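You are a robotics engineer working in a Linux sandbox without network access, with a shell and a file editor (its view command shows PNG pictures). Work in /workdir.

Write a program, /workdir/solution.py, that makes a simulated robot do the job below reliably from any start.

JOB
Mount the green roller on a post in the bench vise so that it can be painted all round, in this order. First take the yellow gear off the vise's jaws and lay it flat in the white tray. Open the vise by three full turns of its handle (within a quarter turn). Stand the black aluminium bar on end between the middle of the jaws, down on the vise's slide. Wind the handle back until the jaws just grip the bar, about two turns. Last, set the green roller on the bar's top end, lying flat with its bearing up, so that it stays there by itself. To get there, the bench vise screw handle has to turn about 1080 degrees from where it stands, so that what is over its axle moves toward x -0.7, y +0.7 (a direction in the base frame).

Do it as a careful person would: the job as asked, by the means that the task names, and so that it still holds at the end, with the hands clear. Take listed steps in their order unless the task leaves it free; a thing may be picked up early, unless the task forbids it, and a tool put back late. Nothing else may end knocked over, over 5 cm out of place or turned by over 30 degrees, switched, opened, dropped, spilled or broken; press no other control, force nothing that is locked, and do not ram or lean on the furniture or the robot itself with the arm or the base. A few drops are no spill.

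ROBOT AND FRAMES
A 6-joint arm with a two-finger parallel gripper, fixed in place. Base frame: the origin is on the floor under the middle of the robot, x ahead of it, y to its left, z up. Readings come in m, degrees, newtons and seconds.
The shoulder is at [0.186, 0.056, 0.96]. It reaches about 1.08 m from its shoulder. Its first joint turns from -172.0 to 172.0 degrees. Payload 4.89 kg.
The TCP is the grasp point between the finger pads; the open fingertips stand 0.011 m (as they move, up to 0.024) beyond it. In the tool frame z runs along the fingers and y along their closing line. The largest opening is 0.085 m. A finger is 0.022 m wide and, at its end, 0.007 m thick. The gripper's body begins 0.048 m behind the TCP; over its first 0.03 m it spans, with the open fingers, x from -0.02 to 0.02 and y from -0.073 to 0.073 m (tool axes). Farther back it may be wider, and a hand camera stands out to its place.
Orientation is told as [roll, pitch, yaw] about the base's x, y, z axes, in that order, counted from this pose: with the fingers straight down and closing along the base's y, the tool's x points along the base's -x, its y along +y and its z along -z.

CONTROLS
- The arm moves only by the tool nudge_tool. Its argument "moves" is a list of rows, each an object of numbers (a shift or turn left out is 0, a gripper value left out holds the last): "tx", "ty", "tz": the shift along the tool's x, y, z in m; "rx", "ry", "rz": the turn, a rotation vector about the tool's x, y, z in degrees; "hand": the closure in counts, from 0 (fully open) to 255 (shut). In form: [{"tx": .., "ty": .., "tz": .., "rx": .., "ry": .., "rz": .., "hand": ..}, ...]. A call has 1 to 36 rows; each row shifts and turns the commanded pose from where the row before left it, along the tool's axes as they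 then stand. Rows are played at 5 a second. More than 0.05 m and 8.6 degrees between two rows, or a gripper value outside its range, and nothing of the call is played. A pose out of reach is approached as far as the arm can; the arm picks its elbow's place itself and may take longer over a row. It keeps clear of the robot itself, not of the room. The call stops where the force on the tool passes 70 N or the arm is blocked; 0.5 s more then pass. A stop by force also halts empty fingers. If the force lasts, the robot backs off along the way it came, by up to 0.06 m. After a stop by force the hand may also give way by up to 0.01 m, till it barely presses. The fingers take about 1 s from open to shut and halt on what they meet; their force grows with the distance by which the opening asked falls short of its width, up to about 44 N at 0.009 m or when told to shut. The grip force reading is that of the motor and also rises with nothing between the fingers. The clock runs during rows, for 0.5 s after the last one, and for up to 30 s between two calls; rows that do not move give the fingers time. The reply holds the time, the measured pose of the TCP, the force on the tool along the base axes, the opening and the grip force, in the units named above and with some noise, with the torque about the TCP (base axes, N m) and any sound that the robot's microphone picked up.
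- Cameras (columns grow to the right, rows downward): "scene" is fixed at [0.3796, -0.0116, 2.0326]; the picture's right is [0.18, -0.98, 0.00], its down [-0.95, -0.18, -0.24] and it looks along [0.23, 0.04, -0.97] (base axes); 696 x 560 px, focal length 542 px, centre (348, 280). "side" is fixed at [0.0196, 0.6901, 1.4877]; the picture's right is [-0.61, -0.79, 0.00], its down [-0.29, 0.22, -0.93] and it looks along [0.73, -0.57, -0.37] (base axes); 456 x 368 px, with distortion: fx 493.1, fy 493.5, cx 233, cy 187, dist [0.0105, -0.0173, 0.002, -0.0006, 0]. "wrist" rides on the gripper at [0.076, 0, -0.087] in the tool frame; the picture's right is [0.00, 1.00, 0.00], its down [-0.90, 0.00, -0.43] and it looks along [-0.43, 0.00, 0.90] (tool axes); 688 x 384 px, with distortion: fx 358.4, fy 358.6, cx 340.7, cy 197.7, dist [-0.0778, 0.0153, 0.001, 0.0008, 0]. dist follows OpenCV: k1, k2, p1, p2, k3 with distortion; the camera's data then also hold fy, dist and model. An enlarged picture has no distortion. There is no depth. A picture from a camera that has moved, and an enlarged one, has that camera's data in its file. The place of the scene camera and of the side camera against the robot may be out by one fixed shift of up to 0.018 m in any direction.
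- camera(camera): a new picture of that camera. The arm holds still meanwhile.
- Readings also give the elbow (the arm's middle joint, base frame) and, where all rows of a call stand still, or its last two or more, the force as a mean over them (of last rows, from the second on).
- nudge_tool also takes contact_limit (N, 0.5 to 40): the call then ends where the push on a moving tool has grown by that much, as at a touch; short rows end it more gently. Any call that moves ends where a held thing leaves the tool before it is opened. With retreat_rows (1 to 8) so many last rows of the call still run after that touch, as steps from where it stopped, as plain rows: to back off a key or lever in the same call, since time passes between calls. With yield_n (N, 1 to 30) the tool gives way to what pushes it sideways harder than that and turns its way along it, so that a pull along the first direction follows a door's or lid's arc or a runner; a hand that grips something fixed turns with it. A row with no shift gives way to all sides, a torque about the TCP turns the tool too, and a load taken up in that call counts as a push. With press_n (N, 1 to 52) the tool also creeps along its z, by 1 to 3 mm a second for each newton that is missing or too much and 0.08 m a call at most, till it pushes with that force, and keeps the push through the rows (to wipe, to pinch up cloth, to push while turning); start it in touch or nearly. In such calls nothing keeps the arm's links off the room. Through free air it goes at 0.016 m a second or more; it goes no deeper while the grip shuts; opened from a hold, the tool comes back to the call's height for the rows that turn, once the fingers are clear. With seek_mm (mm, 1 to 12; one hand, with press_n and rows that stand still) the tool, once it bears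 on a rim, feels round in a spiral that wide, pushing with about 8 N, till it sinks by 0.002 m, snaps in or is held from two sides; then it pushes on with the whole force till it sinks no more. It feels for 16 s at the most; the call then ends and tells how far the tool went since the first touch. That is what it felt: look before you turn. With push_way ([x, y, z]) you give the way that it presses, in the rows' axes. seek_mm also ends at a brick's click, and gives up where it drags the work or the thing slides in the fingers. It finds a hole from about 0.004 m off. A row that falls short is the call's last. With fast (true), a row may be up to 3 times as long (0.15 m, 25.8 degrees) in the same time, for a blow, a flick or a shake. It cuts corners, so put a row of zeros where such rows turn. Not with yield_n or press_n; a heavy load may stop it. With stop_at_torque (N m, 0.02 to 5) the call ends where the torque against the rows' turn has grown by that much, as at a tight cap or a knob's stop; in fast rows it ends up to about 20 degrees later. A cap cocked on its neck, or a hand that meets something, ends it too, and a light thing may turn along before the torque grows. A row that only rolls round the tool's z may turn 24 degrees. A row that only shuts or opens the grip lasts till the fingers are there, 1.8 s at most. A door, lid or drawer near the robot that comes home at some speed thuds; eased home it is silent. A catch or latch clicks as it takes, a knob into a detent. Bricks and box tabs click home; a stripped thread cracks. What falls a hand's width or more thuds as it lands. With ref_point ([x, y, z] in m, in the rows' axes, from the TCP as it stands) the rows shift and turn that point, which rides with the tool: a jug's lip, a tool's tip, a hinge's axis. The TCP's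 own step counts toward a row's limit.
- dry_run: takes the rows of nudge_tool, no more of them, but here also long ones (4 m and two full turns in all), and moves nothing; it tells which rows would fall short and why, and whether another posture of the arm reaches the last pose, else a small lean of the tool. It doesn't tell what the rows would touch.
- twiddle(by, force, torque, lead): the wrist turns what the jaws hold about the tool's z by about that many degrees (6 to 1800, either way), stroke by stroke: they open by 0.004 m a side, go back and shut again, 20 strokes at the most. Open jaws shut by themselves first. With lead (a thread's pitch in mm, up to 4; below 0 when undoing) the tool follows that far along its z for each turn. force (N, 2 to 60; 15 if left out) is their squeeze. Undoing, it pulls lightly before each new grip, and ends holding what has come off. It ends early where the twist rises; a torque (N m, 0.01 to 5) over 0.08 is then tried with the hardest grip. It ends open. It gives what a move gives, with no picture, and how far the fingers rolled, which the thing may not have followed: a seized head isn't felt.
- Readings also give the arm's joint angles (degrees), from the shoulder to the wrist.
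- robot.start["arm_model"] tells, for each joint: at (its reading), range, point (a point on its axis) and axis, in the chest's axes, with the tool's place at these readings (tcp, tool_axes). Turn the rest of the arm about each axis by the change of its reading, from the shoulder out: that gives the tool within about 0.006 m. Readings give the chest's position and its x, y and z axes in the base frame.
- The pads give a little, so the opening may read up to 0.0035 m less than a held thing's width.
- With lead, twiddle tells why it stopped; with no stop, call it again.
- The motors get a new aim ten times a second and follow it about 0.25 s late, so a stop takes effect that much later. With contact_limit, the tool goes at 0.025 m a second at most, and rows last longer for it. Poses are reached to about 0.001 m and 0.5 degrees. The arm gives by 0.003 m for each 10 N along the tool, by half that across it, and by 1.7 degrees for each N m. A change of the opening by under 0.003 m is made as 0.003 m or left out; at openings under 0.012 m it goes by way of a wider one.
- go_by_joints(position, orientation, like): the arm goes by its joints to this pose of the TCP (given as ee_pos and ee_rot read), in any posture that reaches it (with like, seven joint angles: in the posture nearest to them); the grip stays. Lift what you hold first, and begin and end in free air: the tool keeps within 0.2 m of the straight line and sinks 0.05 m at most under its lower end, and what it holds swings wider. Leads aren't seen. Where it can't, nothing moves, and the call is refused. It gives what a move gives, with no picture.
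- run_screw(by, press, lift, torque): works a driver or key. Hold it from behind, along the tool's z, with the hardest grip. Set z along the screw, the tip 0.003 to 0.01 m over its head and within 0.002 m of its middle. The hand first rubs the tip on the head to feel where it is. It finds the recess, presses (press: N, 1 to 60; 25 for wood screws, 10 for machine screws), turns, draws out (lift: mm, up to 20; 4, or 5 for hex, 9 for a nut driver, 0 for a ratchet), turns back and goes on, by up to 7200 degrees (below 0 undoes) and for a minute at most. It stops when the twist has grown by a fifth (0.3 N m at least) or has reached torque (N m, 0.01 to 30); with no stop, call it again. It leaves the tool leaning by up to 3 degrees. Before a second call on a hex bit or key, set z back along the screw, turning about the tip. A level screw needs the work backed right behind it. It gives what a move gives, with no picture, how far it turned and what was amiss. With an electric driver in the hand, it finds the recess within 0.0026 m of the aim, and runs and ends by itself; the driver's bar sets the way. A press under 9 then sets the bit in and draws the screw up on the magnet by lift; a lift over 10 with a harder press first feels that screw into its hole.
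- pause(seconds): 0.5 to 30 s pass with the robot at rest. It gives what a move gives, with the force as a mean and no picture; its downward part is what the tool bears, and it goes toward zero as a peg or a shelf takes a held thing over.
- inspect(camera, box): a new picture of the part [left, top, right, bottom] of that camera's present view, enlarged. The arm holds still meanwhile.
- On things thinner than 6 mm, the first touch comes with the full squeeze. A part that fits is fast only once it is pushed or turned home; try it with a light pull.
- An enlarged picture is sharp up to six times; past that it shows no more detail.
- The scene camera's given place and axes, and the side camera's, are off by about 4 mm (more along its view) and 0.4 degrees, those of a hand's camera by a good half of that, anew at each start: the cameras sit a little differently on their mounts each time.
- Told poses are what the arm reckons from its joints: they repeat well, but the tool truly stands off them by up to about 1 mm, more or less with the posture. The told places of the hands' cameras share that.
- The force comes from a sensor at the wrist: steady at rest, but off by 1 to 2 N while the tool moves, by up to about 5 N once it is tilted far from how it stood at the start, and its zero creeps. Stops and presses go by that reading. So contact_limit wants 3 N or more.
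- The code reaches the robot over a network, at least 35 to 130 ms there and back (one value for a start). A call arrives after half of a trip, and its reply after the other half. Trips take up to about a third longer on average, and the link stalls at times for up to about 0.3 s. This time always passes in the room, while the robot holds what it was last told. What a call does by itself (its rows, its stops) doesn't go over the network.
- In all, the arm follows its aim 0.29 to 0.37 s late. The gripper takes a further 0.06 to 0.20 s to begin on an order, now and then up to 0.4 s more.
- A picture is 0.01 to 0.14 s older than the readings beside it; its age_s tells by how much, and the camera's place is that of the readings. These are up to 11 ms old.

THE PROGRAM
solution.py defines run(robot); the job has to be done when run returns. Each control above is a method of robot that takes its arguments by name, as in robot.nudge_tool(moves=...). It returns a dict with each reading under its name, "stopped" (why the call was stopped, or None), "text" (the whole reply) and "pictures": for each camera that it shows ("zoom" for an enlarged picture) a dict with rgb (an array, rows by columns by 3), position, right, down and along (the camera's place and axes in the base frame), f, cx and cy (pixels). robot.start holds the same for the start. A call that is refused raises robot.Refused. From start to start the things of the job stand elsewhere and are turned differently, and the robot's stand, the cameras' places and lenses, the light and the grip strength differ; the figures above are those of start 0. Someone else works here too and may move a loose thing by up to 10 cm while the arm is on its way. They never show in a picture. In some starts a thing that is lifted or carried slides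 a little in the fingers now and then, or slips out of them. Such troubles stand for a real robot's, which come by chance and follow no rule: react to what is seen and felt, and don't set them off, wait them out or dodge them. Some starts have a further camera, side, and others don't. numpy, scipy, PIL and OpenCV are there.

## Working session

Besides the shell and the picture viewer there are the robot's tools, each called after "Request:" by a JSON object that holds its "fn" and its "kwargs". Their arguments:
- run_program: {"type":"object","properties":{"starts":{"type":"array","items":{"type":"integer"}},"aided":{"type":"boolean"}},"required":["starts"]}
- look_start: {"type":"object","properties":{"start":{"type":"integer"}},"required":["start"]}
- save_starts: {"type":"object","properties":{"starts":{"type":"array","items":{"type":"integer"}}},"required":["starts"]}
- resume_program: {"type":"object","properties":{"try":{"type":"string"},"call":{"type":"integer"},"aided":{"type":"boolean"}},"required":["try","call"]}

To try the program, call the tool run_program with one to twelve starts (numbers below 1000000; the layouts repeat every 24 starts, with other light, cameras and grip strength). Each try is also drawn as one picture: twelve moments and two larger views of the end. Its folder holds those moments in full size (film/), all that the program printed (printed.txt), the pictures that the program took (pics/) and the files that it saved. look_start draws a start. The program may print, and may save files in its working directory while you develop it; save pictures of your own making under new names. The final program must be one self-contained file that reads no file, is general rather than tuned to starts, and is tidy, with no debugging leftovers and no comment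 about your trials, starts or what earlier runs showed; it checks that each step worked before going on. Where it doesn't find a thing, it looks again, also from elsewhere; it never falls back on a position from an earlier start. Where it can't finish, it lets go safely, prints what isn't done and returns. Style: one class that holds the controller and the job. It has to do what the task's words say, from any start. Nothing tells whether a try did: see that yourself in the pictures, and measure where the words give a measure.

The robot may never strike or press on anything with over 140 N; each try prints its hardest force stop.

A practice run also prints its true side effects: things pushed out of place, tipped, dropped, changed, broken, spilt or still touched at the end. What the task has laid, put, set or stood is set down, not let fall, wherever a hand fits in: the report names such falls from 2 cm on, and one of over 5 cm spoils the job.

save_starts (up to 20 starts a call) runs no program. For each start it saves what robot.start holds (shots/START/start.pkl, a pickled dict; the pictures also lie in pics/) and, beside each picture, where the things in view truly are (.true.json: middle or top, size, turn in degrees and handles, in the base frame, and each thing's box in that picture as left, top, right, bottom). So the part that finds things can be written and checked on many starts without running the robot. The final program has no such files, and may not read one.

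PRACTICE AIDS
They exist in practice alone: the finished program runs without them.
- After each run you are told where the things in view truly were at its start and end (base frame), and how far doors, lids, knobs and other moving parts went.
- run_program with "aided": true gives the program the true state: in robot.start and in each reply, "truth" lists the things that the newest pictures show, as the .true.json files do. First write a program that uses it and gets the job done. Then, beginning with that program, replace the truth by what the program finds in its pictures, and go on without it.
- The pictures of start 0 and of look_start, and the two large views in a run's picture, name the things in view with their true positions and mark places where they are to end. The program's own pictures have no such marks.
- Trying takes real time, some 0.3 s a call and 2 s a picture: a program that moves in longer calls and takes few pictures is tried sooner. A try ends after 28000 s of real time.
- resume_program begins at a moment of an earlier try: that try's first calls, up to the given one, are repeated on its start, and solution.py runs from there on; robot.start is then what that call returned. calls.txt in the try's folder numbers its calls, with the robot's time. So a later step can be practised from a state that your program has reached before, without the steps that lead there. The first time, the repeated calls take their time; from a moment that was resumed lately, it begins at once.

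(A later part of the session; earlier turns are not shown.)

```bash
cd /workdir && grep -c "has_moved tray -> True" runs/0[12]*/log.txt | grep -v ":0"; grep -h "MOVED\|has_moved .* -> True" runs/01[5-8]*/log.txt runs/027*/log.txt | awk '{print $4}' | sort | uniq -c; for r in 016_start5 018_start22; do sed -n '/find tray/,/plan_crank/p' runs/$r/log.txt | cut -c1-200; done; ls runs/016_start5
```

```text
runs/015_start1/log.txt:1
runs/015_start3/log.txt:1
runs/026_start3/log.txt:1
      7 bar
      3 gear
      2 roller
      2 tray
 #9 [26] find tray -> P[-605.8    8.6  885. ] y-0 t0.0  (1.5s)
     #11 [32] look_at [0.0025 0.0051 1.042 ] gear -> wrist tool P[  24.4  -13.6 1148.3] y135 t25.3 (0.1s)
     #11 [32] search gear -> (P[   3.3    2.2 1042. ] y0 t0.0, 0.8939)  (0.1s)
   #11 [32] find gear -> P[   3.3    2.2 1042. ] y0 t0.0  (0.2s)
   #11 [32] plan_transfer gear -> (P[   4.3   -6.  1076.2] y-83 t41.0, arr(34, 4, 4), P[-599.3    3.6  923.2] y-38 t41.0, True)  (0.9s)
     #14 [40] refine gear P[   3.3    2.2 1042. ] y0 t0.0 -> (P[   5.2    4.7 1042. ] y0 t0.0, 0.4578)  (0.0s)
     #14 [40] search gear -> (P[ 15.  193.2 885. ] y0 t0.0, 0.3847)  (0.1s)
   #14 [40] has_moved gear -> False  (0.2s)
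 #16 [44] take gear -> (arr(34, 4, 4), P[-599.3    3.6  923.2] y-38 t41.0, True) grip [16.2  0.  31.2] load P[   3.5    1.9 1042.6] y98 t0.3 gap 0.0177 39.6N (1.3s)
     #19 [52] refine tray P[-605.8    8.6  885. ] y-0 t0.0 -> (P[-606.5   10.   885. ] y-0 t0.0, 0.8397)  (0.0s)
   #19 [52] has_moved tray -> False  (0.1s)
     #21 STOP stopped in row 11: the force on the tool changed by as much as was ask [-1.  -2.6 -0.4] 0.0177
   #21 [57] lower P[-599.3    3.6  923.2] y-38 t41.0 -> True dz 0.4 (0.0s)
 #23 [60] deliver -> True  (0.1s)
   #26 [68] look_at [-0.606   0.0087  0.8894] gear -> wrist tool P[-573.8  -47.8  981.8] y120 t44.8 (0.1s)
   #26 [68] search gear -> (P[-607.1    8.7  889. ] y0 t0.0, 0.9514)  (0.1s)
 #26 [68] find gear -> P[-607.1    8.7  889. ] y0 t0.0  (0.2s)
 #26 [68] plan_crank -> [ 40   0 100 -90]  (0.3s)
 #9 [29] find tray -> P[-606.3    9.7  885. ] y-0 t0.0  (1.4s)
     #11 [36] look_at [0.0022 0.0053 1.042 ] gear -> wrist tool P[  29.7   -8.9 1148.5] y150 t25.3 (0.1s)
     #11 [36] search gear -> (P[   3.2    4.3 1042. ] y0 t0.0, 0.8648)  (0.1s)
   #11 [36] find gear -> P[   3.2    4.3 1042. ] y0 t0.0  (0.2s)
   #11 [36] plan_transfer gear -> (P[  -0.4   -4.3 1075.5] y-112 t46.0, arr(34, 4, 4), P[-598.2    5.   922.5] y-30 t46.0, True)  (0.9s)
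     #14 [43] refine gear P[   3.2    4.3 1042. ] y0 t0.0 -> (P[   6.1    5.9 1042. ] y0 t0.0, 0.5472)  (0.0s)
   #14 [43] has_moved gear -> False  (0.1s)
 #16 [47] take gear -> (arr(34, 4, 4), P[-598.2    5.   922.5] y-30 t46.0, True) grip [17.6 -0.  30. ] load P[   3.     3.6 1042.4] y67 t0.1 gap 0.0164 41.0N (1.1s)
     #19 [56] refine tray P[-606.3    9.7  885. ] y-0 t0.0 -> (P[-605.2    8.1  885. ] y0 t0.0, 0.7493)  (0.0s)
   #19 [56] has_moved tray -> False  (0.1s)
     #21 STOP stopped in row 6: the force on the tool changed by as much as was aske [-1.2 -0.5  1.3] 0.0164
     #22 STOP stopped in row 5: the force on the tool changed by as much as was aske [-1.7 -0.7  1.3] 0.0164
   #22 [61] lower P[-598.2    5.   922.5] y-30 t46.0 -> True dz 7.3 (0.0s)
 #24 [64] deliver -> True  (0.1s)
   #27 [72] look_at [-0.6068  0.0094  0.8964] gear -> wrist tool P[-575.1  -47.2  988.3] y120 t45.0 (0.1s)
   #27 [72] search gear -> (P[-608.2    9.7  889. ] y0 t0.0, 0.9486)  (0.1s)
 #27 [72] find gear -> P[-608.2    9.7  889. ] y0 t0.0  (0.2s)
 #27 [72] plan_crank -> [ 24   0 108   0]  (0.3s)
calls.txt
film
film.png
log.txt
pics
printed.txt
solution.py
```

```bash
cd /workdir; ls; wc -l src/*; cat build.sh; cat src/a_head.py
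```

```text
build.sh
dev
drop.sh
pics
runs
shots
solution.py
src
src_v015
src_v018
src_v020
start0
summ.py
summ2.py
v
   86 src/a_head.py
  284 src/b_geom.py
   88 src/c_motion.py
  211 src/d_plan.py
  315 src/e_see.py
  360 src/f_job.py
 1344 total
#!/bin/bash
cd /workdir; cat src/a_head.py src/b_geom.py src/c_motion.py src/d_plan.py src/e_see.py src/f_job.py > solution.py
[ "$1" = dev ] && cat dev/logwrap.py >> solution.py
python3 -c "import ast;ast.parse(open('/workdir/solution.py').read())"
"""Mount the green roller on a post in the bench vise.

Poses are 4 x 4 matrices in the vise frame: its origin lies on the floor under the
middle of the fixed jaw's face, x runs along the screw toward the handle, y toward
the back of the bench and z up.  Lengths are in m and angles in degrees.
"""
import itertools

import cv2
import numpy as np
from scipy.ndimage import map_coordinates
from scipy.optimize import least_squares
from scipy.spatial.transform import Rotation


class ViseJob:
    """The controller and the job."""

    # The arm.
    UPPER_ARM, FOREARM, SIDE_STEP, WRIST, TOOL = 0.425, 0.392, 0.134, 0.100, 0.242
    JOINTS = [0, 1, 3, 4, 5, 6]
    JOINT_LOW = np.array([-160.0, -25.0, 9.0, -60.0, 14.0, -171.0])
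    JOINT_HIGH = np.array([160.0, 105.0, 152.0, 265.0, 160.0, 171.0])
    FINGERS_DOWN = np.diag([-1.0, 1.0, -1.0, 1.0])
    FULL_OPENING = 0.085
    CAMERA_AT, CAMERA_AIM = np.array([0.076, 0.0, -0.087]), np.array([-0.431, 0.0, 0.902])

    # The vise and the things.
    BENCH_Z, SLIDE_Z, AXLE_Z, JAW_Z = 0.885, 0.965, 0.970, 1.042
    PITCH, PLATE = 0.004, 0.0055
    HANDLE_X, FINGER_LAG = 0.071, 12.0
    HANDLE_LENGTH, HANDLE_RADIUS, CRANK_RADIUS = 0.140, 0.0045, 0.090
    BAR_LENGTH, BAR_WIDTH = 0.120, 0.020
    GEAR_RADIUS, GEAR_DISC, GEAR_HEIGHT, HUB_RADIUS, TOOTH_DEPTH = 0.026, 0.008, 0.018, 0.009, 0.004
    ROLLER_RADIUS, ROLLER_HEIGHT, BEARING_TOP = 0.025, 0.016, 0.0225
    BEARING_RINGS = (0.011, 0.0087, 0.006, 0.00365)
    TRAY_HALF, TRAY_HEIGHT, TRAY_FLOOR = np.array([0.065, 0.055]), 0.040, 0.004
    GOOD_FIT = {"vise": 0.42, "tray": 0.58, "gear": 0.5, "roller": 0.5, "bar": 0.38, "pads": 0.8}

    # What stands fixed round the vise, as (name, lowest corner, highest corner).
    FIXTURES = [
        ("bench", (-1.10, -0.056, 0.0), (0.055, 0.70, BENCH_Z)),
        ("vise", (-0.125, -0.055, BENCH_Z), (0.023, 0.055, 0.925)),
        ("vise", (-0.138, -0.030, 0.920), (-0.018, 0.030, 0.983)),
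        ("vise", (-0.080, -0.030, 0.970), (-0.025, 0.030, 1.036)),
        ("vise", (-0.040, -0.030, 1.010), (0.0, 0.030, JAW_Z)),
        ("vise", (-0.0055, -0.045, 1.017), (0.0, 0.045, JAW_Z)),
        ("printer", (-0.396, 0.079, BENCH_Z), (-0.070, 0.55, 0.927)),
        ("printer", (-0.309, 0.074, 0.920), (-0.291, 0.10, 0.938)),
        ("printer", (-0.189, 0.074, 0.920), (-0.171, 0.10, 0.938)),
        ("printer", (-0.352, 0.096, 0.920), (-0.122, 0.38, 0.970)),
        ("printer", (-0.490, 0.230, BENCH_Z), (0.010, 0.45, 1.36)),
        ("printer", (-1.00, 0.085, BENCH_Z), (-0.541, 0.55, 1.48)),
        ("printer", (-0.550, 0.100, 1.33), (-0.470, 0.55, 1.42)),
        ("chair", (-0.75, -0.57, 0.0), (-0.31, -0.42, 0.96)),
        ("chair", (-0.75, -0.50, 0.0), (-0.28, 0.0, 0.58)),
        ("floor", (0.05, -0.15, 0.0), (0.80, 0.70, 0.68)),
        ("wall", (-1.50, -1.50, 0.0), (-1.08, 0.70, 2.5)),
        ("wall", (-1.50, 0.60, 0.0), (1.50, 0.90, 2.5)),
    ]
    # The parts that the screw moves, with x counted from the moving jaw's face.
    SLIDING_PARTS = [
        ("vise", (-0.2175, -0.017, 0.929), (0.020, 0.017, SLIDE_Z)),
        ("vise", (0.0, -0.045, 1.017), (0.0055, 0.045, JAW_Z)),
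        ("vise", (0.0, -0.030, 1.005), (0.042, 0.030, JAW_Z)),
        ("vise", (0.016, -0.030, 0.918), (0.058, 0.030, 1.010)),
        ("vise", (0.050, -0.022, 0.948), (0.084, 0.022, 0.992)),
    ]

    def __init__(self, robot):
        self.robot = robot
        self.reading = robot.start
        self.shoulder = np.add(robot.start["chest position"], robot.start["arm_model"]["point"][0])
        self.vise = np.eye(4)       # the vise frame in the base frame
        self.first_gap = 0.016      # between the jaws, before the handle is turned
        self.handle_angle = 0.0     # from hanging down, rising as the vise opens
        self.style = None           # how the hand stands to push the handle round
        self.things = {}            # name: pose of the middle of its underside (bar: of its middle)
        self.held = None            # (name, its pose in the tool frame)
        self.upset = set()          # the names of things that may no longer lie level
        self.gear_on_hub = False    # whether the gear lies upside down
        self.post = None            # the middle of the bar's top end, once it stands
        self.vantages = []          # where the tool has stood for a look
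        self.mounts = {"wrist": np.eye(4), "scene": np.eye(4)}      # corrections of the cameras' told poses
        self.random = np.random.default_rng(0)
```

```bash
cd /workdir; cat src/f_job.py
```

```text
    # ------------------------------------------------------------------- finding

    def look_at(self, point, name=None, tilt=25, headings=range(0, 360, 15), distance=0.22, roll=None):
        """Look at the point from a new place, with the fingers near that tilt; at 25 the camera looks straight down."""
        heading, lean, distance = self.grid(headings, (0, -10, 10, -20, 20, -35, 33, -50), (distance, distance + 0.06))
        poses = self.viewpoint(self.attitude(heading, tilt + lean), point, distance)
        joints = self.solve_joints(poses)[0]
        cost = np.abs(lean) / 8 + 10 * distance + self.strain(joints) + np.abs(joints - self.joints).sum(1) / 150
        for vantage in self.vantages:
            cost += np.exp(-np.linalg.norm(poses[:, :3, 3] - vantage, axis=1) / 0.03)
        if roll is not None:
            cost += np.abs(joints[:, 5] - roll) / 20
        cost += 10 * ~self.in_sight(poses @ self.shift(*self.CAMERA_AT), np.add(point, (0, 0, 0.02)), name)
        if not self.held and self.opening < self.FULL_OPENING - 0.003:
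            self.set_hand(self.FULL_OPENING)
        cost[self.room_at(poses, self.opening, self.held) < 0.03] = np.inf
        if np.isinf(cost.min()):
            return self.look()
        self.travel(poses[cost.argmin()])
        self.vantages.append(self.tool[:3, 3])
        return self.look()

    def survey(self):
        """Find the vise from afar and measure it from near by; then find the loose things."""
        for aside in (0.12, -0.24, 0.12):
            scene = self.look("scene")
            from_afar, quality = self.spot_vise(scene)
            if quality > self.GOOD_FIT["vise"]:
                break
            self.move(self.tool @ self.shift(y=aside), contact_limit=10)
        else:
            raise RuntimeError("the vise is not to be seen")
        self.vise = from_afar
        self.glimpse(scene)
        views = []
        for roll in np.copysign(1, self.joints[5]) * np.array([110, 0, -110, -55, 55]):
            view = self.look_at((-0.05, 0, 1.0), "gear", 15, distance=0.29, roll=roll)
            pose, quality = self.fit([view], "vise", np.eye(4), (0.005, 0.005, 0, 0, 0, 0.4), self.vise_outline(), 5)
            if quality > self.GOOD_FIT["vise"]:
                self.vise = self.vise @ pose
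                views.append(view)
            if len(views) == 3:
                break
        if len(views) < 2:
            raise RuntimeError("the vise cannot be made out from near by")
        self.calibrate(views)
        self.mounts["scene"] = np.linalg.inv(scene["pose"]) @ self.vise @ np.linalg.inv(from_afar) @ scene["pose"]
        for name in ("bar", "roller", "tray"):
            if name == "tray" or name not in self.things:
                self.find(name)

    def glimpse(self, scene):
        """Note roughly where the loose things lie."""
        for name in ("tray", "gear", "roller", "bar"):
            pose, quality = self.search(name, scene)
            if quality > 0.35:
                self.things[name] = pose

    def places_to_look(self, name):
        """Where a thing was last, where the scene camera sees it, and then all along the bench."""
        if name in self.things:
            yield self.things[name][:3, 3]
        for x, y in ((-0.02, 0.10), (-0.22, 0.0), (-0.42, 0.0), (-0.62, 0.0), (-0.05, -0.04)):
            pose, quality = self.search(name, self.look("scene"))
            if quality > 0.3:
                yield pose[:3, 3]
            yield np.array([x, y, self.BENCH_Z])

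    def find(self, name):
        """Measure from near by where a thing lies."""
        for point in self.places_to_look(name):
            for _ in range(2):
                pose, quality = self.search(name, self.look_at(point, name))
                if quality < self.GOOD_FIT[name]:
                    break
                self.things[name] = pose
                if np.linalg.norm(pose[:3, 3] - point) < 0.05:
                    return pose
                point = pose[:3, 3]
        raise RuntimeError(f"the {name} is not to be found")

    def measure_lie(self, name):
        """Note how a fallen disc lies, which may lean or be upside down, and where it has pushed its neighbours."""
        level = self.things[name]
        views = [self.look_at(level[:3, 3], name, 0, range(side, side + 61, 15)) for side in (0, 120, 240)]
        for other in {"bar", "roller"} - {name}:
            if np.linalg.norm((self.things[other] - level)[:3, 3]) < 0.12:
                del self.things[name]
                pose, quality = self.search(other, views[0])
                self.things[name] = level
                if quality > self.GOOD_FIT[other] and np.linalg.norm((self.things[other] - pose)[:3, 3]) < 0.06:
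                    self.things[other] = pose
        rim = self.fit(views, name, level @ self.shift(z=0.005), (0.003, 0.003, 0.005, 10, 10, 0))[0]
        rim = rim @ self.shift(z=self.disc(name)[1])
        middle = self.apply(rim, self.grid(*[np.arange(-0.006, 0.007, 0.0015)] * 2, [self.GEAR_HEIGHT]).T)
        shows_hole = np.nanmedian([np.ptp(self.sample(view, "bar", middle)) for view in views]) > 1
        if name == "gear":
            self.gear_on_hub = not shows_hole
        elif not shows_hole:
            raise RuntimeError("the roller lies upside down")
        pose = rim @ self.shift(z=-self.disc(name)[1])
        lies_level = pose[2, 2] > np.cos(np.radians(10.5)) and abs(pose[2, 3] - level[2, 3]) < 0.005
        self.things[name] = self.shift(*pose[:2, 3], level[2, 3]) if lies_level else pose

    def has_moved(self, name):
        """Whether a thing no longer shows at its place to the hand's camera, where that stands now."""
        view, noted = self.look(), self.things[name]
        pose, quality = self.refine(name, [view], noted)
        if quality < self.GOOD_FIT[name] and (quality < 0.25 or self.search(name, view)[1] > quality + 0.15):
            return True
        move, spin = self.difference(noted, pose)
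        return np.linalg.norm(move) > (0.008 if name == "tray" else 0.005) or np.linalg.norm(spin) > 5

    def has_slid(self):
        """Whether the load has slid or turned between the pads; if so, its new seat is noted."""
        name, grip = self.held
        views, seen, reaches = [self.look()], self.tool @ grip, (12, 8, 5, 3, 3)
        if name == "roller":
            seen, reaches = self.fit(views, "shade", seen, (0.0007, 0, 0, 0, 2, 0), self.bearing_outline(), 15)[0], (3, 3, 2)
        pads = self.apply(np.linalg.inv(grip), [(0, 0, 0.015)])[0]
        seen = self.snap(views, name, seen, np.array([0.003, 0.001, 0.003, 0, 6, 1]), pads, reaches)
        move, spin = self.difference(self.tool @ grip, seen)
        move[1] = spin[0] = spin[2] = 0
        if np.linalg.norm(move) < 0.0035 and abs(spin[1]) < (1.5 if name == "bar" else 5):
            return False
        self.held = name, grip @ self.motion(move, spin)
        return True

    # ------------------------------------------------------------------ handling

    def widest(self, pose, name):
        """The opening, wide if there is room, with which the fingers come down round a thing or leave it."""
        for spare in (0.012, 0.008, 0.005):
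            opening = self.grip_opening(name, spare)
            if self.room_along(self.shift(z=np.array([0.002, 0.015, 0.035])) @ pose, opening, skip=(name,)) > 0.002:
                return opening
        return self.grip_opening(name, 0.003)

    def rise(self):
        self.move(self.shift(z=0.04) @ self.tool, step=0.01)

    def plan_transfer(self, name):
        """A grasp, the way for the load, the tool's pose at its end, and whether that is the thing's goal."""
        direct = self.plan_bar() if name == "bar" else self.plan_disc(name, *self.spots(name))
        plan = direct or (name in self.upset and name != "bar" and self.plan_disc(name, *self.free_spots(name)))
        if plan:
            grasp, release = plan
            return grasp, self.way(grasp, release, (name, np.linalg.inv(grasp) @ self.things[name])), release, bool(direct)
        plan = name == "bar" and self.plan_bar_shift()
        if plan:
            return plan[0], self.shift(z=0.004) @ self.line(plan, 0.008), plan[1], False
        raise RuntimeError(f"the arm cannot bring the {name} from where it lies to its place")

    def take(self, name):
        """Find a thing and grip it; gives the rest of what `plan_transfer` gives."""
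        last_place = np.full(3, np.inf)
        for _ in range(6):
            place = self.find(name)[:3, 3]
            lay_still, last_place = np.linalg.norm(place - last_place) < 0.003, place
            if name in self.upset and name != "bar":
                self.measure_lie(name)
            grasp, *rest = self.plan_transfer(name)
            opening = self.widest(grasp, name)
            self.set_hand(opening)
            self.travel(self.shift(z=0.035) @ grasp)
            if not lay_still and self.has_moved(name):
                continue
            self.move(grasp, step=0.005, contact_limit=8)
            if np.linalg.norm((self.tool - grasp)[:3, 3]) < 0.004:
                self.set_hand(0)
                if abs(self.opening - self.width(name)) < 0.005:
                    spin = 0 if name == "bar" else self.yaw(np.linalg.inv(self.things[name]) @ grasp, 1) - 90
                    self.held = name, np.linalg.inv(grasp) @ self.things[name] @ self.turn(2, spin)
                    self.upset.discard(name)
                    return rest
                self.set_hand(opening)
            self.upset.add(name)
            self.rise()
        raise RuntimeError(f"the fingers get no hold of the {name}")

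    def has_lost_load(self):
        """Whether the load has slipped out; if so, it is noted as lying below the hand, and the hand rises."""
        name, grip = self.held
        if self.opening > self.width(name) - 0.007 and "left the tool" not in (self.reading["stopped"] or ""):
            return False
        self.things[name] = self.shift(*(self.tool @ grip)[:2, 3], self.BENCH_Z)
        self.held = None
        self.upset.add(name)
        self.reading = self.robot.pause(seconds=1.5)
        self.rise()
        return True

    def lower(self, release):
        """Lower the load till it rests on something; whether that is at the height that was meant."""
        if self.tool[2, 3] > release[2, 3] + 0.008:
            self.move(self.shift(z=0.006) @ release, step=0.005, contact_limit=5)
            if self.has_lost_load():
                return False
        height = np.inf
        for _ in range(8):
            touched = self.move(self.shift(z=-0.008) @ release, step=0.0008, contact_limit=3.5)
            if self.has_lost_load() or not touched:
                return False
            before, height = height, self.tool[2, 3] - release[2, 3]
            if height < 0.001 or before - height < 0.0008:
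                return height < 0.018
        return False

    def let_go(self):
        name, grip = self.held
        self.things[name], self.held = self.tool @ grip, None
        self.set_hand(self.widest(self.tool, name))
        self.rise()

    def deliver(self, path, release, to_goal):
        """Bring the load along the path and set it down, minding slides; whether it was set down at its goal."""
        name = self.held[0]
        for attempt in range(8):
            stopped = self.move(path[0], step=0.012) or self.play(path[1:])
            if self.has_lost_load():
                return False
            if name == "gear":
                astray = to_goal and attempt == 0 and self.has_moved("tray")
                if astray:
                    self.find("tray")
            else:
                astray = to_goal and self.has_slid()
            if not stopped and not astray:
                if self.lower(release):
                    self.let_go()
                    return to_goal
                if not self.held:
                    return False
                self.move(path[-1], step=0.012)
                if name == "gear":
                    self.find("tray")
            plan = to_goal and attempt < 5 and self.plan_release(*self.goals(name))
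            to_goal = bool(plan)
            plan = plan or self.plan_release(*self.parking_places(name))
            if not plan:
                break
            path, release = plan
        raise RuntimeError(f"the {name} cannot be set down")

    def bring(self, name, is_placed):
        """Take a thing to its goal, and again if it slips out on the way or does not stay there."""
        for _ in range(10):
            if self.deliver(*self.take(name)) and is_placed():
                return
        raise RuntimeError(f"the {name} does not stay in its place")

    # ---------------------------------------------------------------- the handle

    def wind(self, end):
        """Push the handle round to the angle with the shut fingers, which stay at it."""
        sense = np.sign(end - self.handle_angle)
        first, last = self.handle_angle - 25 * sense, end - self.FINGER_LAG * sense
        angles = np.linspace(first, last, int(abs(last - first) / 10) + 2)
        self.set_hand(0)
        self.travel(self.crank_poses(self.style, first, 0.04))
        stopped = (self.move(self.crank_poses(self.style, first), step=0.005, contact_limit=8)
                   or self.play(self.crank_poses(self.style, angles[1:])))
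        if stopped:
            raise RuntimeError(f"the handle cannot be wound ({stopped})")
        self.handle_angle = end

    def leave_handle(self, sense):
        angle = self.handle_angle - (self.FINGER_LAG + 8) * sense
        self.move(self.crank_poses(self.style, angle), self.crank_poses(self.style, angle, 0.04))

    def push_on_handle(self, angle):
        """Close the vise to the angle; gives the force on the fingers as they rest there."""
        self.play(self.crank_poses(self.style, np.full(5, angle + self.FINGER_LAG)))
        self.handle_angle = angle
        return self.vise[:3, :3].T @ self.reading["contact_force"]

    def look_at_gap(self):
        return self.measure_gap(self.look_at((self.jaw_gap / 2, 0, self.JAW_Z)))

    # ------------------------------------------------------------------- the job

    def clear_jaws(self):
        self.bring("gear", lambda: self.in_tray(self.find("gear")[None, :3, 3])[0])

    def open_vise(self):
        self.style, gap = self.plan_crank(), self.look_at_gap()
        for _ in range(3):
            sense = np.sign(1080 - self.handle_angle)
            self.wind(1080)
            self.leave_handle(sense)
            turned = 360 * (self.look_at_gap() - gap) / self.PITCH
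            if abs(turned - 1080) < 150:
                return
            self.handle_angle = turned
        raise RuntimeError("the jaws do not follow the handle")

    def bar_stands(self):
        """Whether the bar is seen to stand on the slide between the middle of the jaws; its place is noted."""
        for tilt in (-5, -25):
            view = self.look_at((self.jaw_gap / 2, 0, self.JAW_Z), "bar", tilt, (82, 90, 98, 262, 270, 278))
            pose, quality = self.measure_post(view)
            if quality > 0.2:
                self.things["bar"], self.post = pose, pose[:3, 3] + (0, 0, self.BAR_LENGTH / 2)
                return True
        return False

    def stand_bar(self):
        self.bring("bar", self.bar_stands)

    def close_vise(self):
        touch = 360 * (self.BAR_WIDTH - self.first_gap) / self.PITCH
        self.wind(touch + 66)
        idle = np.median([self.push_on_handle(touch + ahead) for ahead in (60, 52, 44, 36, 28)], 0)
        pushes = [0.0, 0.0]
        for ahead in range(20, -101, -6):
            pushes.append((self.push_on_handle(touch + ahead) - idle) @ self.turn(0, touch + ahead)[:3, 1])
            gripped = pushes[-1] > 7 or (ahead < -24 and np.mean(pushes[-3:]) > 2)
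            if gripped:
                break
        self.leave_handle(-1)
        if not gripped or not self.bar_stands():
            raise RuntimeError("the jaws do not grip the bar")

    def mount_roller(self):
        self.bring("roller", lambda: np.linalg.norm(self.find("roller")[:3, 3] - self.post) < 0.009)

    def withdraw(self):
        """Set down what is still held, and take the hand away."""
        if self.held:
            plan = self.plan_release(*self.parking_places(self.held[0]))
            if plan:
                self.deliver(*plan, False)
        if self.held:
            self.move(self.shift(z=-0.3) @ self.tool, step=0.004, contact_limit=5)
            self.let_go()
        self.move(self.tool @ self.shift(z=-0.04), contact_limit=10)

    def run(self):
        steps = [("find the vise and the things", self.survey),
                 ("lay the gear in the tray", self.clear_jaws),
                 ("open the vise by three turns", self.open_vise),
                 ("stand the bar between the jaws", self.stand_bar),
                 ("wind the jaws onto the bar", self.close_vise),
                 ("set the roller on the bar", self.mount_roller)]
        try:
            while steps:
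                steps[0][1]()
                steps.pop(0)
            print("The roller is mounted on the bar.")
        except (RuntimeError, self.robot.Refused) as trouble:
            print(f"Stopped: {trouble}. Not done: {'; '.join(words for words, _ in steps)}.")
        try:
            self.withdraw()
        except (RuntimeError, self.robot.Refused) as trouble:
            print(f"The hand could not withdraw: {trouble}.")


def run(robot):
    ViseJob(robot).run()
```

```bash
cd /workdir; cat src/b_geom.py src/c_motion.py
```

```text
    # ------------------------------------------------------------------ geometry

    @staticmethod
    def turn(axis, degrees):
        """Turns about x (0), y (1) or z (2); an array of angles gives a stack of poses."""
        angle = np.radians(degrees)
        pose = np.tile(np.eye(4), np.shape(angle) + (1, 1))
        i, j = (axis + 1) % 3, (axis + 2) % 3
        pose[..., i, i] = pose[..., j, j] = np.cos(angle)
        pose[..., j, i] = np.sin(angle)
        pose[..., i, j] = -np.sin(angle)
        return pose

    @staticmethod
    def shift(x=0.0, y=0.0, z=0.0):
        """A shift; arrays give a stack of poses."""
        step = np.stack(np.broadcast_arrays(x, y, z), -1)
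        pose = np.tile(np.eye(4), step.shape[:-1] + (1, 1))
        pose[..., :3, 3] = step
        return pose

    def motion(self, move, spin):
        """Poses from shifts and rotation vectors."""
        pose = self.shift(*np.moveaxis(move, -1, 0))
        pose[..., :3, :3] = Rotation.from_rotvec(spin, degrees=True).as_matrix()
        return pose

    @staticmethod
    def apply(pose, points):
        return np.asarray(points) @ np.swapaxes(pose[..., :3, :3], -1, -2) + pose[..., None, :3, 3]

    @staticmethod
    def grid(*ranges):
        """All combinations of values from the ranges, as one array for each range."""
        return np.array(list(itertools.product(*ranges)), float).T

    @staticmethod
    def wrap(degrees, period=360.0):
        return (degrees + period / 2) % period - period / 2

    @staticmethod
    def yaw(pose, axis=0):
        return np.degrees(np.arctan2(pose[..., 1, axis], pose[..., 0, axis]))

    @staticmethod
    def difference(a, b):
        """The shift and the rotation vector that lead from pose a to pose b, in a's axes."""
        step = np.linalg.inv(a) @ b
        return step[..., :3, 3], Rotation.from_matrix(step[..., :3, :3]).as_rotvec(degrees=True)

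    def attitude(self, heading, tilt):
        """Level fingers that lean from straight down toward the camera's side, which faces `heading`."""
        return self.turn(2, np.add(heading, 180.0)) @ self.turn(1, tilt) @ self.FINGERS_DOWN

    def line(self, corners, step=0.02, turn_step=6.0):
        """Poses along straight lines through the corners, without the first."""
        poses = []
        for a, b in zip(corners, corners[1:]):
            move, spin = self.difference(a, b)
            count = int(max(np.linalg.norm(move) / step, np.linalg.norm(spin) / turn_step)) + 1
            share = np.linspace(0, 1, count + 1)[1:, None]
            poses.extend(a @ self.motion(share * move, share * spin))
        return np.array(poses)

    # ---------------------------------------------------------------- kinematics

    @property
    def tool_in_base(self):
        roll, pitch, yaw = self.reading["ee_rot"]
        return (self.shift(*self.reading["ee_pos"]) @ self.turn(2, yaw) @ self.turn(1, pitch)
                @ self.turn(0, roll) @ self.FINGERS_DOWN)

    @property
    def tool(self):
        return np.linalg.inv(self.vise) @ self.tool_in_base

    @property
    def joints(self):
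        return np.array(self.reading["joint angles"], float)[self.JOINTS]

    @property
    def arm_base(self):
        return np.linalg.inv(self.vise) @ self.shift(*self.shoulder)

    def links(self, joints):
        """The frames of upper arm, forearm, first and second wrist link, and of the tool."""
        q = np.moveaxis(np.asarray(joints, float), -1, 0)
        upper = self.arm_base @ self.turn(2, q[0]) @ self.turn(1, q[1])
        fore = upper @ self.shift(z=self.UPPER_ARM) @ self.turn(1, q[2])
        wrist = fore @ self.shift(y=self.SIDE_STEP, z=self.FOREARM) @ self.turn(1, -q[3])
        hand = wrist @ self.shift(self.WRIST) @ self.turn(0, 90 - q[4])
        tool = hand @ self.shift(z=-self.TOOL) @ self.turn(2, -q[5]) @ self.FINGERS_DOWN
        return upper, fore, wrist, hand, tool

    def solve_joints(self, poses):
        """Joint angles (elbow up) for tool poses, and whether each can be reached."""
        tool = np.linalg.inv(self.arm_base) @ poses
        x, y = np.moveaxis(tool[..., :2, 3] - self.TOOL * tool[..., :2, 2], -1, 0)
        side = np.arcsin(np.minimum(self.SIDE_STEP / np.hypot(x, y), 1))
        swing = self.wrap(np.degrees(np.arctan2(y, x) - side))
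        hand = self.turn(2, -swing) @ tool @ self.FINGERS_DOWN @ self.shift(z=self.TOOL)
        pitch = np.degrees(np.arctan2(hand[..., 0, 2], hand[..., 2, 2]))
        bend = np.degrees(np.arcsin(np.clip(hand[..., 1, 2], -1, 1)))
        roll = -self.yaw(self.turn(0, bend) @ self.turn(1, -pitch) @ hand)
        ahead = hand[..., 0, 3] - self.WRIST * np.cos(np.radians(pitch))
        up = hand[..., 2, 3] + self.WRIST * np.sin(np.radians(pitch))
        a, b = self.UPPER_ARM, self.FOREARM
        elbow = np.arccos(np.clip((ahead ** 2 + up ** 2 - a * a - b * b) / (2 * a * b), -1, 1))
        lean = np.degrees(np.arctan2(ahead, up) - np.arctan2(b * np.sin(elbow), a + b * np.cos(elbow)))
        elbow = np.degrees(elbow)
        q = np.stack([swing, lean, elbow, (lean + elbow - pitch + 76) % 360 - 76, bend + 90, roll], -1)
        return q, ((q > self.JOINT_LOW) & (q < self.JOINT_HIGH)).all(-1) & (self.off_mast(q) > 0)

    def off_mast(self, joints):
        """How far the first joint may swing before the arm meets the mast on its stand, or the mast's head."""
        swing, lean, elbow = np.moveaxis(joints[..., :3], -1, 0)
        wrist = self.UPPER_ARM * np.cos(np.radians(lean)) + self.FOREARM * np.cos(np.radians(lean + elbow))
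        least = np.maximum(np.interp(lean, (25, 30, 40, 45, 50, 60), (-107, -110, -114, -119, -127, -148)),
                           np.interp(wrist, (0.49, 0.53, 0.62), (-150, -85, -65)))
        return np.minimum(swing - least, np.interp(lean, (-20, -10, 20), (75, 87, 124)) - swing)

    def strain(self, joints):
        """A cost that rises as joints near their limits."""
        spare = np.concatenate([joints - self.JOINT_LOW, self.JOINT_HIGH - joints, self.off_mast(joints)[..., None]], -1)
        return 2 * np.exp(-spare.clip(0) / 6).sum(-1)

    # ---------------------------------------------------------------- collisions

    def gap_at(self, handle_angle):
        return self.first_gap + self.PITCH * handle_angle / 360

    @property
    def jaw_gap(self):
        return self.gap_at(self.handle_angle)

    @staticmethod
    def beads(rods):
        """Rows of (x, y, z, radius) that fill rods given as (end, end, radius)."""
        rows = []
        for a, b, radius in rods:
            count = int(np.linalg.norm(np.subtract(b, a)) / max(1.2 * radius, 0.006)) + 2
            rows.append(np.c_[np.linspace(a, b, count), np.full(count, radius)])
        return np.vstack(rows)

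    @staticmethod
    def fingertip(opening):
        """How far the fingertips stand beyond the TCP."""
        return 0.024 - 0.013 * ((opening - 0.009) / 0.076) ** 2

    def hand_beads(self, opening):
        """The fingers, their links, the body and the camera, in the tool frame."""
        y, tip = opening / 2, self.fingertip(opening)
        knuckle = (0.056 + min(0.007, 0.16 * opening), -0.064 - 0.3 * opening)
        rods = [((x, y + 0.0035, tip - 0.0035), (x, y + 0.0035, tip - 0.034), 0.0035)
                for x in (-0.0075, 0, 0.0075)]
        for s in (-1, 1):
            rods += [((0.0045 * s, y + 0.0095, tip - 0.010), (0.0045 * s, y + 0.0095, tip - 0.036), 0.0035),
                     ((0.008 * s, y + 0.008, tip - 0.046), (0.008 * s, y + 0.022, tip - 0.054), 0.0075),
                     ((0.007 * s, y + 0.022, tip - 0.054), (0.007 * s, *knuckle), 0.008),
                     ((0.013 * s, y + 0.007, tip - 0.044), (0.013 * s, 0.013, -0.080), 0.007)]
        rods += [((0, *knuckle), (0, 0.030, -0.095), 0.012), ((0, 0.012, -0.064), (0, 0.024, -0.085), 0.017)]
        finger = self.beads(rods)
        body = self.beads([((0, 0, -0.125), (0, 0, -0.20), 0.046),
                           ((-0.048, -0.022, -0.089), (-0.048, 0.022, -0.089), 0.011),
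                           ((-0.045, -0.020, -0.113), (-0.045, 0.020, -0.113), 0.016),
                           ((0.081, -0.005, -0.100), (0.081, 0.005, -0.100), 0.024)])
        return np.vstack([finger, finger * (1, -1, 1, 1), body])

    def disc(self, name):
        """The radius of the gear or the roller, and the heights of its rim's lower and upper edge."""
        if name == "roller":
            return self.ROLLER_RADIUS, 0.0, self.ROLLER_HEIGHT
        low = (self.GEAR_HEIGHT - self.GEAR_DISC) * self.gear_on_hub
        return self.GEAR_RADIUS, low, low + self.GEAR_DISC

    def width(self, name):
        """The width of a thing where it is gripped: the gear is taken by its hub, if that is on top."""
        if name == "bar":
            return self.BAR_WIDTH
        return 2 * (self.HUB_RADIUS if name == "gear" and not self.gear_on_hub else self.disc(name)[0])

    def thing_beads(self, name):
        if name == "bar":
            end = self.BAR_LENGTH / 2 - 0.005
            return self.beads([((-end, y, z), (end, y, z), 0.006)
                               for y in (-0.005, 0.005) for z in (-0.005, 0.005)])
        radius, low, high = self.disc(name)
        half = (high - low) / 2
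        ring = self.apply(self.turn(2, np.arange(0, 360, 20)), [(radius - half, 0, low + half)])[:, 0]
        return np.c_[np.vstack([ring, (0, 0, half)]), np.full(len(ring) + 1, half)]

    def arm_beads(self, frames):
        """The beads of each arm link for the frames that `links` gives, with room to spare."""
        side = self.SIDE_STEP
        shapes = [[((0, side, 0.1), (0, side, self.UPPER_ARM), 0.072)],
                  [((0, side, 0), (0, 0, 0), 0.075), ((0, 0.007, 0), (0, 0.007, self.FOREARM), 0.058)],
                  [((0, -side - 0.01, 0), (0, 0, 0), 0.06), ((-0.02, 0, 0), (self.WRIST, 0, 0), 0.06)],
                  [((0, 0, 0.02), (0, 0, -0.06), 0.058)]]
        return [self.place(frame, self.beads(rods)) for frame, rods in zip(frames, shapes)]

    def place(self, poses, beads):
        points = self.apply(poses, beads[:, :3])
        return np.concatenate([points, np.broadcast_to(beads[:, 3:], points.shape[:-1] + (1,))], -1)

    def obstacles(self, skip=()):
        """Boxes as (pose, lowest corner, highest corner)."""
        boxes = [(name, np.eye(4), low, high) for name, low, high in self.FIXTURES]
        boxes += [(name, self.shift(self.jaw_gap), low, high) for name, low, high in self.SLIDING_PARTS]
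        handle = self.shift(self.jaw_gap + self.HANDLE_X, 0, self.AXLE_Z) @ self.turn(0, self.handle_angle)
        boxes.append(("handle", handle, (-0.008, -0.008, -self.HANDLE_LENGTH - 0.005), (0.008, 0.008, 0.025)))
        for name, pose in self.things.items():
            if name == "tray":
                (x, y), top, wall = self.TRAY_HALF, self.TRAY_HEIGHT, 0.004
                boxes += [(name, pose @ self.turn(2, angle), (a - wall, -b, 0), (a, b, top))
                          for angle, a, b in ((0, x, y), (90, y, x), (180, x, y), (270, y, x))]
            elif name == "bar":
                half = np.array([self.BAR_LENGTH, self.BAR_WIDTH, self.BAR_WIDTH]) / 2
                boxes.append((name, pose, -half, half))
            else:
                radius, _, top = self.disc(name)
                boxes += [(name, pose @ self.turn(2, angle), (-radius, -0.42 * radius, 0), (radius, 0.42 * radius, top))
                          for angle in (0, 45, 90, 135)]
                boxes.append((name, pose, (-0.01, -0.01, 0), (0.01, 0.01, self.BEARING_TOP)))
        return [box[1:] for box in boxes if box[0] not in skip]

    def overhangs(self, beads, skip):
        """For each obstacle, how far the beads' middles lie outside it along each of its axes, and its top."""
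        points = np.ascontiguousarray(beads.reshape(-1, 4)[:, :3].T, np.float32)
        for pose, low, high in self.obstacles(skip):
            axes, half = pose[:3, :3], np.subtract(high, low) / 2
            middle = np.add(low, high) / 2 + pose[:3, 3] @ axes
            outside = np.float32(axes.T) @ points
            outside -= np.float32(middle[:, None])
            np.abs(outside, out=outside)
            outside -= np.float32(half[:, None])
            yield np.maximum(outside, 0, out=outside), axes, axes[2] @ middle + np.abs(axes[2]) @ half

    def distance(self, beads, skip=()):
        """How far each set of beads stays from the obstacles."""
        squares = np.inf
        for outside, _, _ in self.overhangs(beads, skip):
            squares = np.minimum(squares, np.einsum("ij,ij->j", outside, outside))
        return (np.sqrt(squares).reshape(beads.shape[:-1]) - beads[..., 3]).min(-1)

    def rise_needed(self, beads, skip=()):
        """How far each set of beads must be raised to pass over what lies below or just beside it."""
        heights, radii = beads.reshape(-1, 4)[:, 2:].T
        ground = np.zeros(len(heights))
        for outside, axes, top in self.overhangs(beads, skip):
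            aside = np.linalg.norm(outside[np.abs(axes[2]) < 0.1], axis=0)
            ground[(aside < radii + 0.007) & (ground < top)] = top
        return (ground + radii - heights).reshape(beads.shape[:-1]).max(-1)

    def clearance(self, joints, opening, held=None, skip=()):
        """How far arm, hand and load stay from the room and from the robot's own body."""
        frames = self.links(joints)
        hand = self.hand_beads(opening)
        if held:
            hand = np.vstack([hand, self.place(held[1], self.thing_beads(held[0]))])
            skip = (*skip, held[0])
        arm = self.arm_beads(frames)
        room = self.distance(np.concatenate([*arm, self.place(frames[-1], hand)], -2), skip)
        ball = self.place(frames[-1], np.array([(0, 0, -0.045, 0.085), (0.07, 0, -0.10, 0.035)]))
        column = self.place(self.arm_base + 0 * frames[0], self.beads([((0, 0, 0), (0, 0, -0.3), 0.12)]))
        body = np.concatenate([arm[0], arm[1], column], -2)
        apart = np.linalg.norm(ball[..., :, None, :3] - body[..., None, :, :3], axis=-1)
        own = (apart - ball[..., :, None, 3] - body[..., None, :, 3]).min((-1, -2))
        return np.minimum(room, own + 0.02)

    def room_at(self, poses, opening, held=None, skip=()):
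        """The clearance at tool poses; -1 where they are out of reach."""
        joints, reached = self.solve_joints(poses)
        room = np.full(reached.shape, -1.0)
        if reached.any():
            room[reached] = self.clearance(joints[reached], opening, held, skip)
        return room

    def room_along(self, poses, opening, held=None, skip=()):
        """The least clearance along a path; -1 if the arm cannot follow it smoothly."""
        joints, reached = self.solve_joints(poses)
        if not reached.all() or (len(poses) > 1 and np.abs(np.diff(joints, axis=0)).max() > 30):
            return -1.0
        return self.clearance(joints, opening, held, skip).min()

    # -------------------------------------------------------------------- motion

    @property
    def opening(self):
        return float(np.clip(self.reading["finger_gap"], 0, self.FULL_OPENING))

    def play(self, poses, **options):
        """Lead the tool through the poses; gives the reason if it was stopped."""
        for first in range(0, len(poses), 36):
            part = np.concatenate([[self.tool], poses[first:first + 36]])
            steps = np.hstack(self.difference(part[:-1], part[1:]))
            rows = [dict(zip(("tx", "ty", "tz", "rx", "ry", "rz"), map(float, step))) for step in steps]
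            self.reading = self.robot.nudge_tool(moves=rows, **options)
            if self.reading["stopped"]:
                return self.reading["stopped"]
            move, spin = self.difference(self.tool, part[-1])
            if np.linalg.norm(move) > 0.006 or np.linalg.norm(spin) > 2.5:
                return "the arm fell short"
        return None

    def move(self, *corners, step=0.02, **options):
        return self.play(self.line([self.tool, *corners], step), **options)

    def set_hand(self, opening):
        counts = int(round(255 * (1 - np.clip(opening / self.FULL_OPENING, 0, 1))))
        self.reading = self.robot.nudge_tool(moves=[{"hand": counts}, {"hand": counts}])

    def joint_path(self, corners, step, turn_step):
        """Joint angles along straight lines in joint space, with short steps of the tool."""
        path = []
        for a, b in zip(corners, corners[1:]):
            poses = self.links(np.linspace(a, b, 21))[-1]
            move, spin = (np.linalg.norm(part, axis=1).max() for part in self.difference(poses[:-1], poses[1:]))
            count = int(20 * max(move / step, spin / turn_step)) + 1
            path.extend(np.linspace(a, b, count + 1)[1:])

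    def route(self, goal):
        """Corners in joint space that lead through free air to the goal, found by growing ways from both ends."""
        ends = np.array([self.joints, goal])
        tips = self.links(ends)[-1][:, :3, 3]
        spare = self.clearance(ends, self.opening, self.held) - 0.003
        least_swing = min(2.0, self.off_mast(ends).min() - 1)
        margin = 0.03

        def free(a, b):
            path = self.joint_path([a, b], 0.015, 6.0)
            away = np.linalg.norm(self.links(path)[-1][:, None, :3, 3] - tips, axis=-1)
            needed = np.minimum(margin, (spare + 0.15 * away).min(1))
            return (self.off_mast(path).min() > least_swing
                    and (self.clearance(path, self.opening, self.held) > needed).all())

        def shorten(corners):
            reach = next(k for k in range(len(corners) - 1, 0, -1) if k == 1 or free(corners[0], corners[k]))
            return [corners[0]] + (shorten(corners[reach:]) if reach < len(corners) - 1 else [corners[-1]])

        if free(*ends):
            return list(ends)
        trees = [[ends[0]]], [[ends[1]]]
        for attempt in range(2000):
            margin = np.interp(attempt, (200, 800), (0.03, 0.01))
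            own, other = trees[attempt % 2], trees[1 - attempt % 2]
            via = own[self.random.integers(len(own))][-1]
            via = via + self.random.uniform(0, 0.6) * (other[0][0] - via) - (0, self.random.uniform(0, 20), 0, 0, 0, 0)
            via = via + self.random.normal(0, self.random.uniform(0, min(40, attempt)), 6) * (0.5, 0.5, 1, 1, 1, 1)
            via = np.clip(via, self.JOINT_LOW, self.JOINT_HIGH)
            ways = [min(tree, key=lambda way: np.abs(way[-1] - via).sum()) for tree in trees]
            joined = [free(way[-1], via) for way in ways]
            if all(joined):
                return shorten(ways[0] + [via] + ways[1][::-1])
            for tree, way in itertools.compress(zip(trees, ways), joined):
                tree.append(way + [via])
        raise RuntimeError("found no free way for the arm")

    def free_path(self, pose):
        """Tool poses that lead through free air to the pose."""
        goal, reached = self.solve_joints(pose)
        if not reached:
            raise RuntimeError("a pose is out of reach")
        return self.links(self.joint_path(self.route(goal), 0.04, 7.5))[-1]

    def travel(self, pose):
        for _ in range(3):
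            stopped = self.play(self.free_path(pose))
            if not stopped:
                return
        raise RuntimeError(f"the arm did not get through ({stopped})")
```

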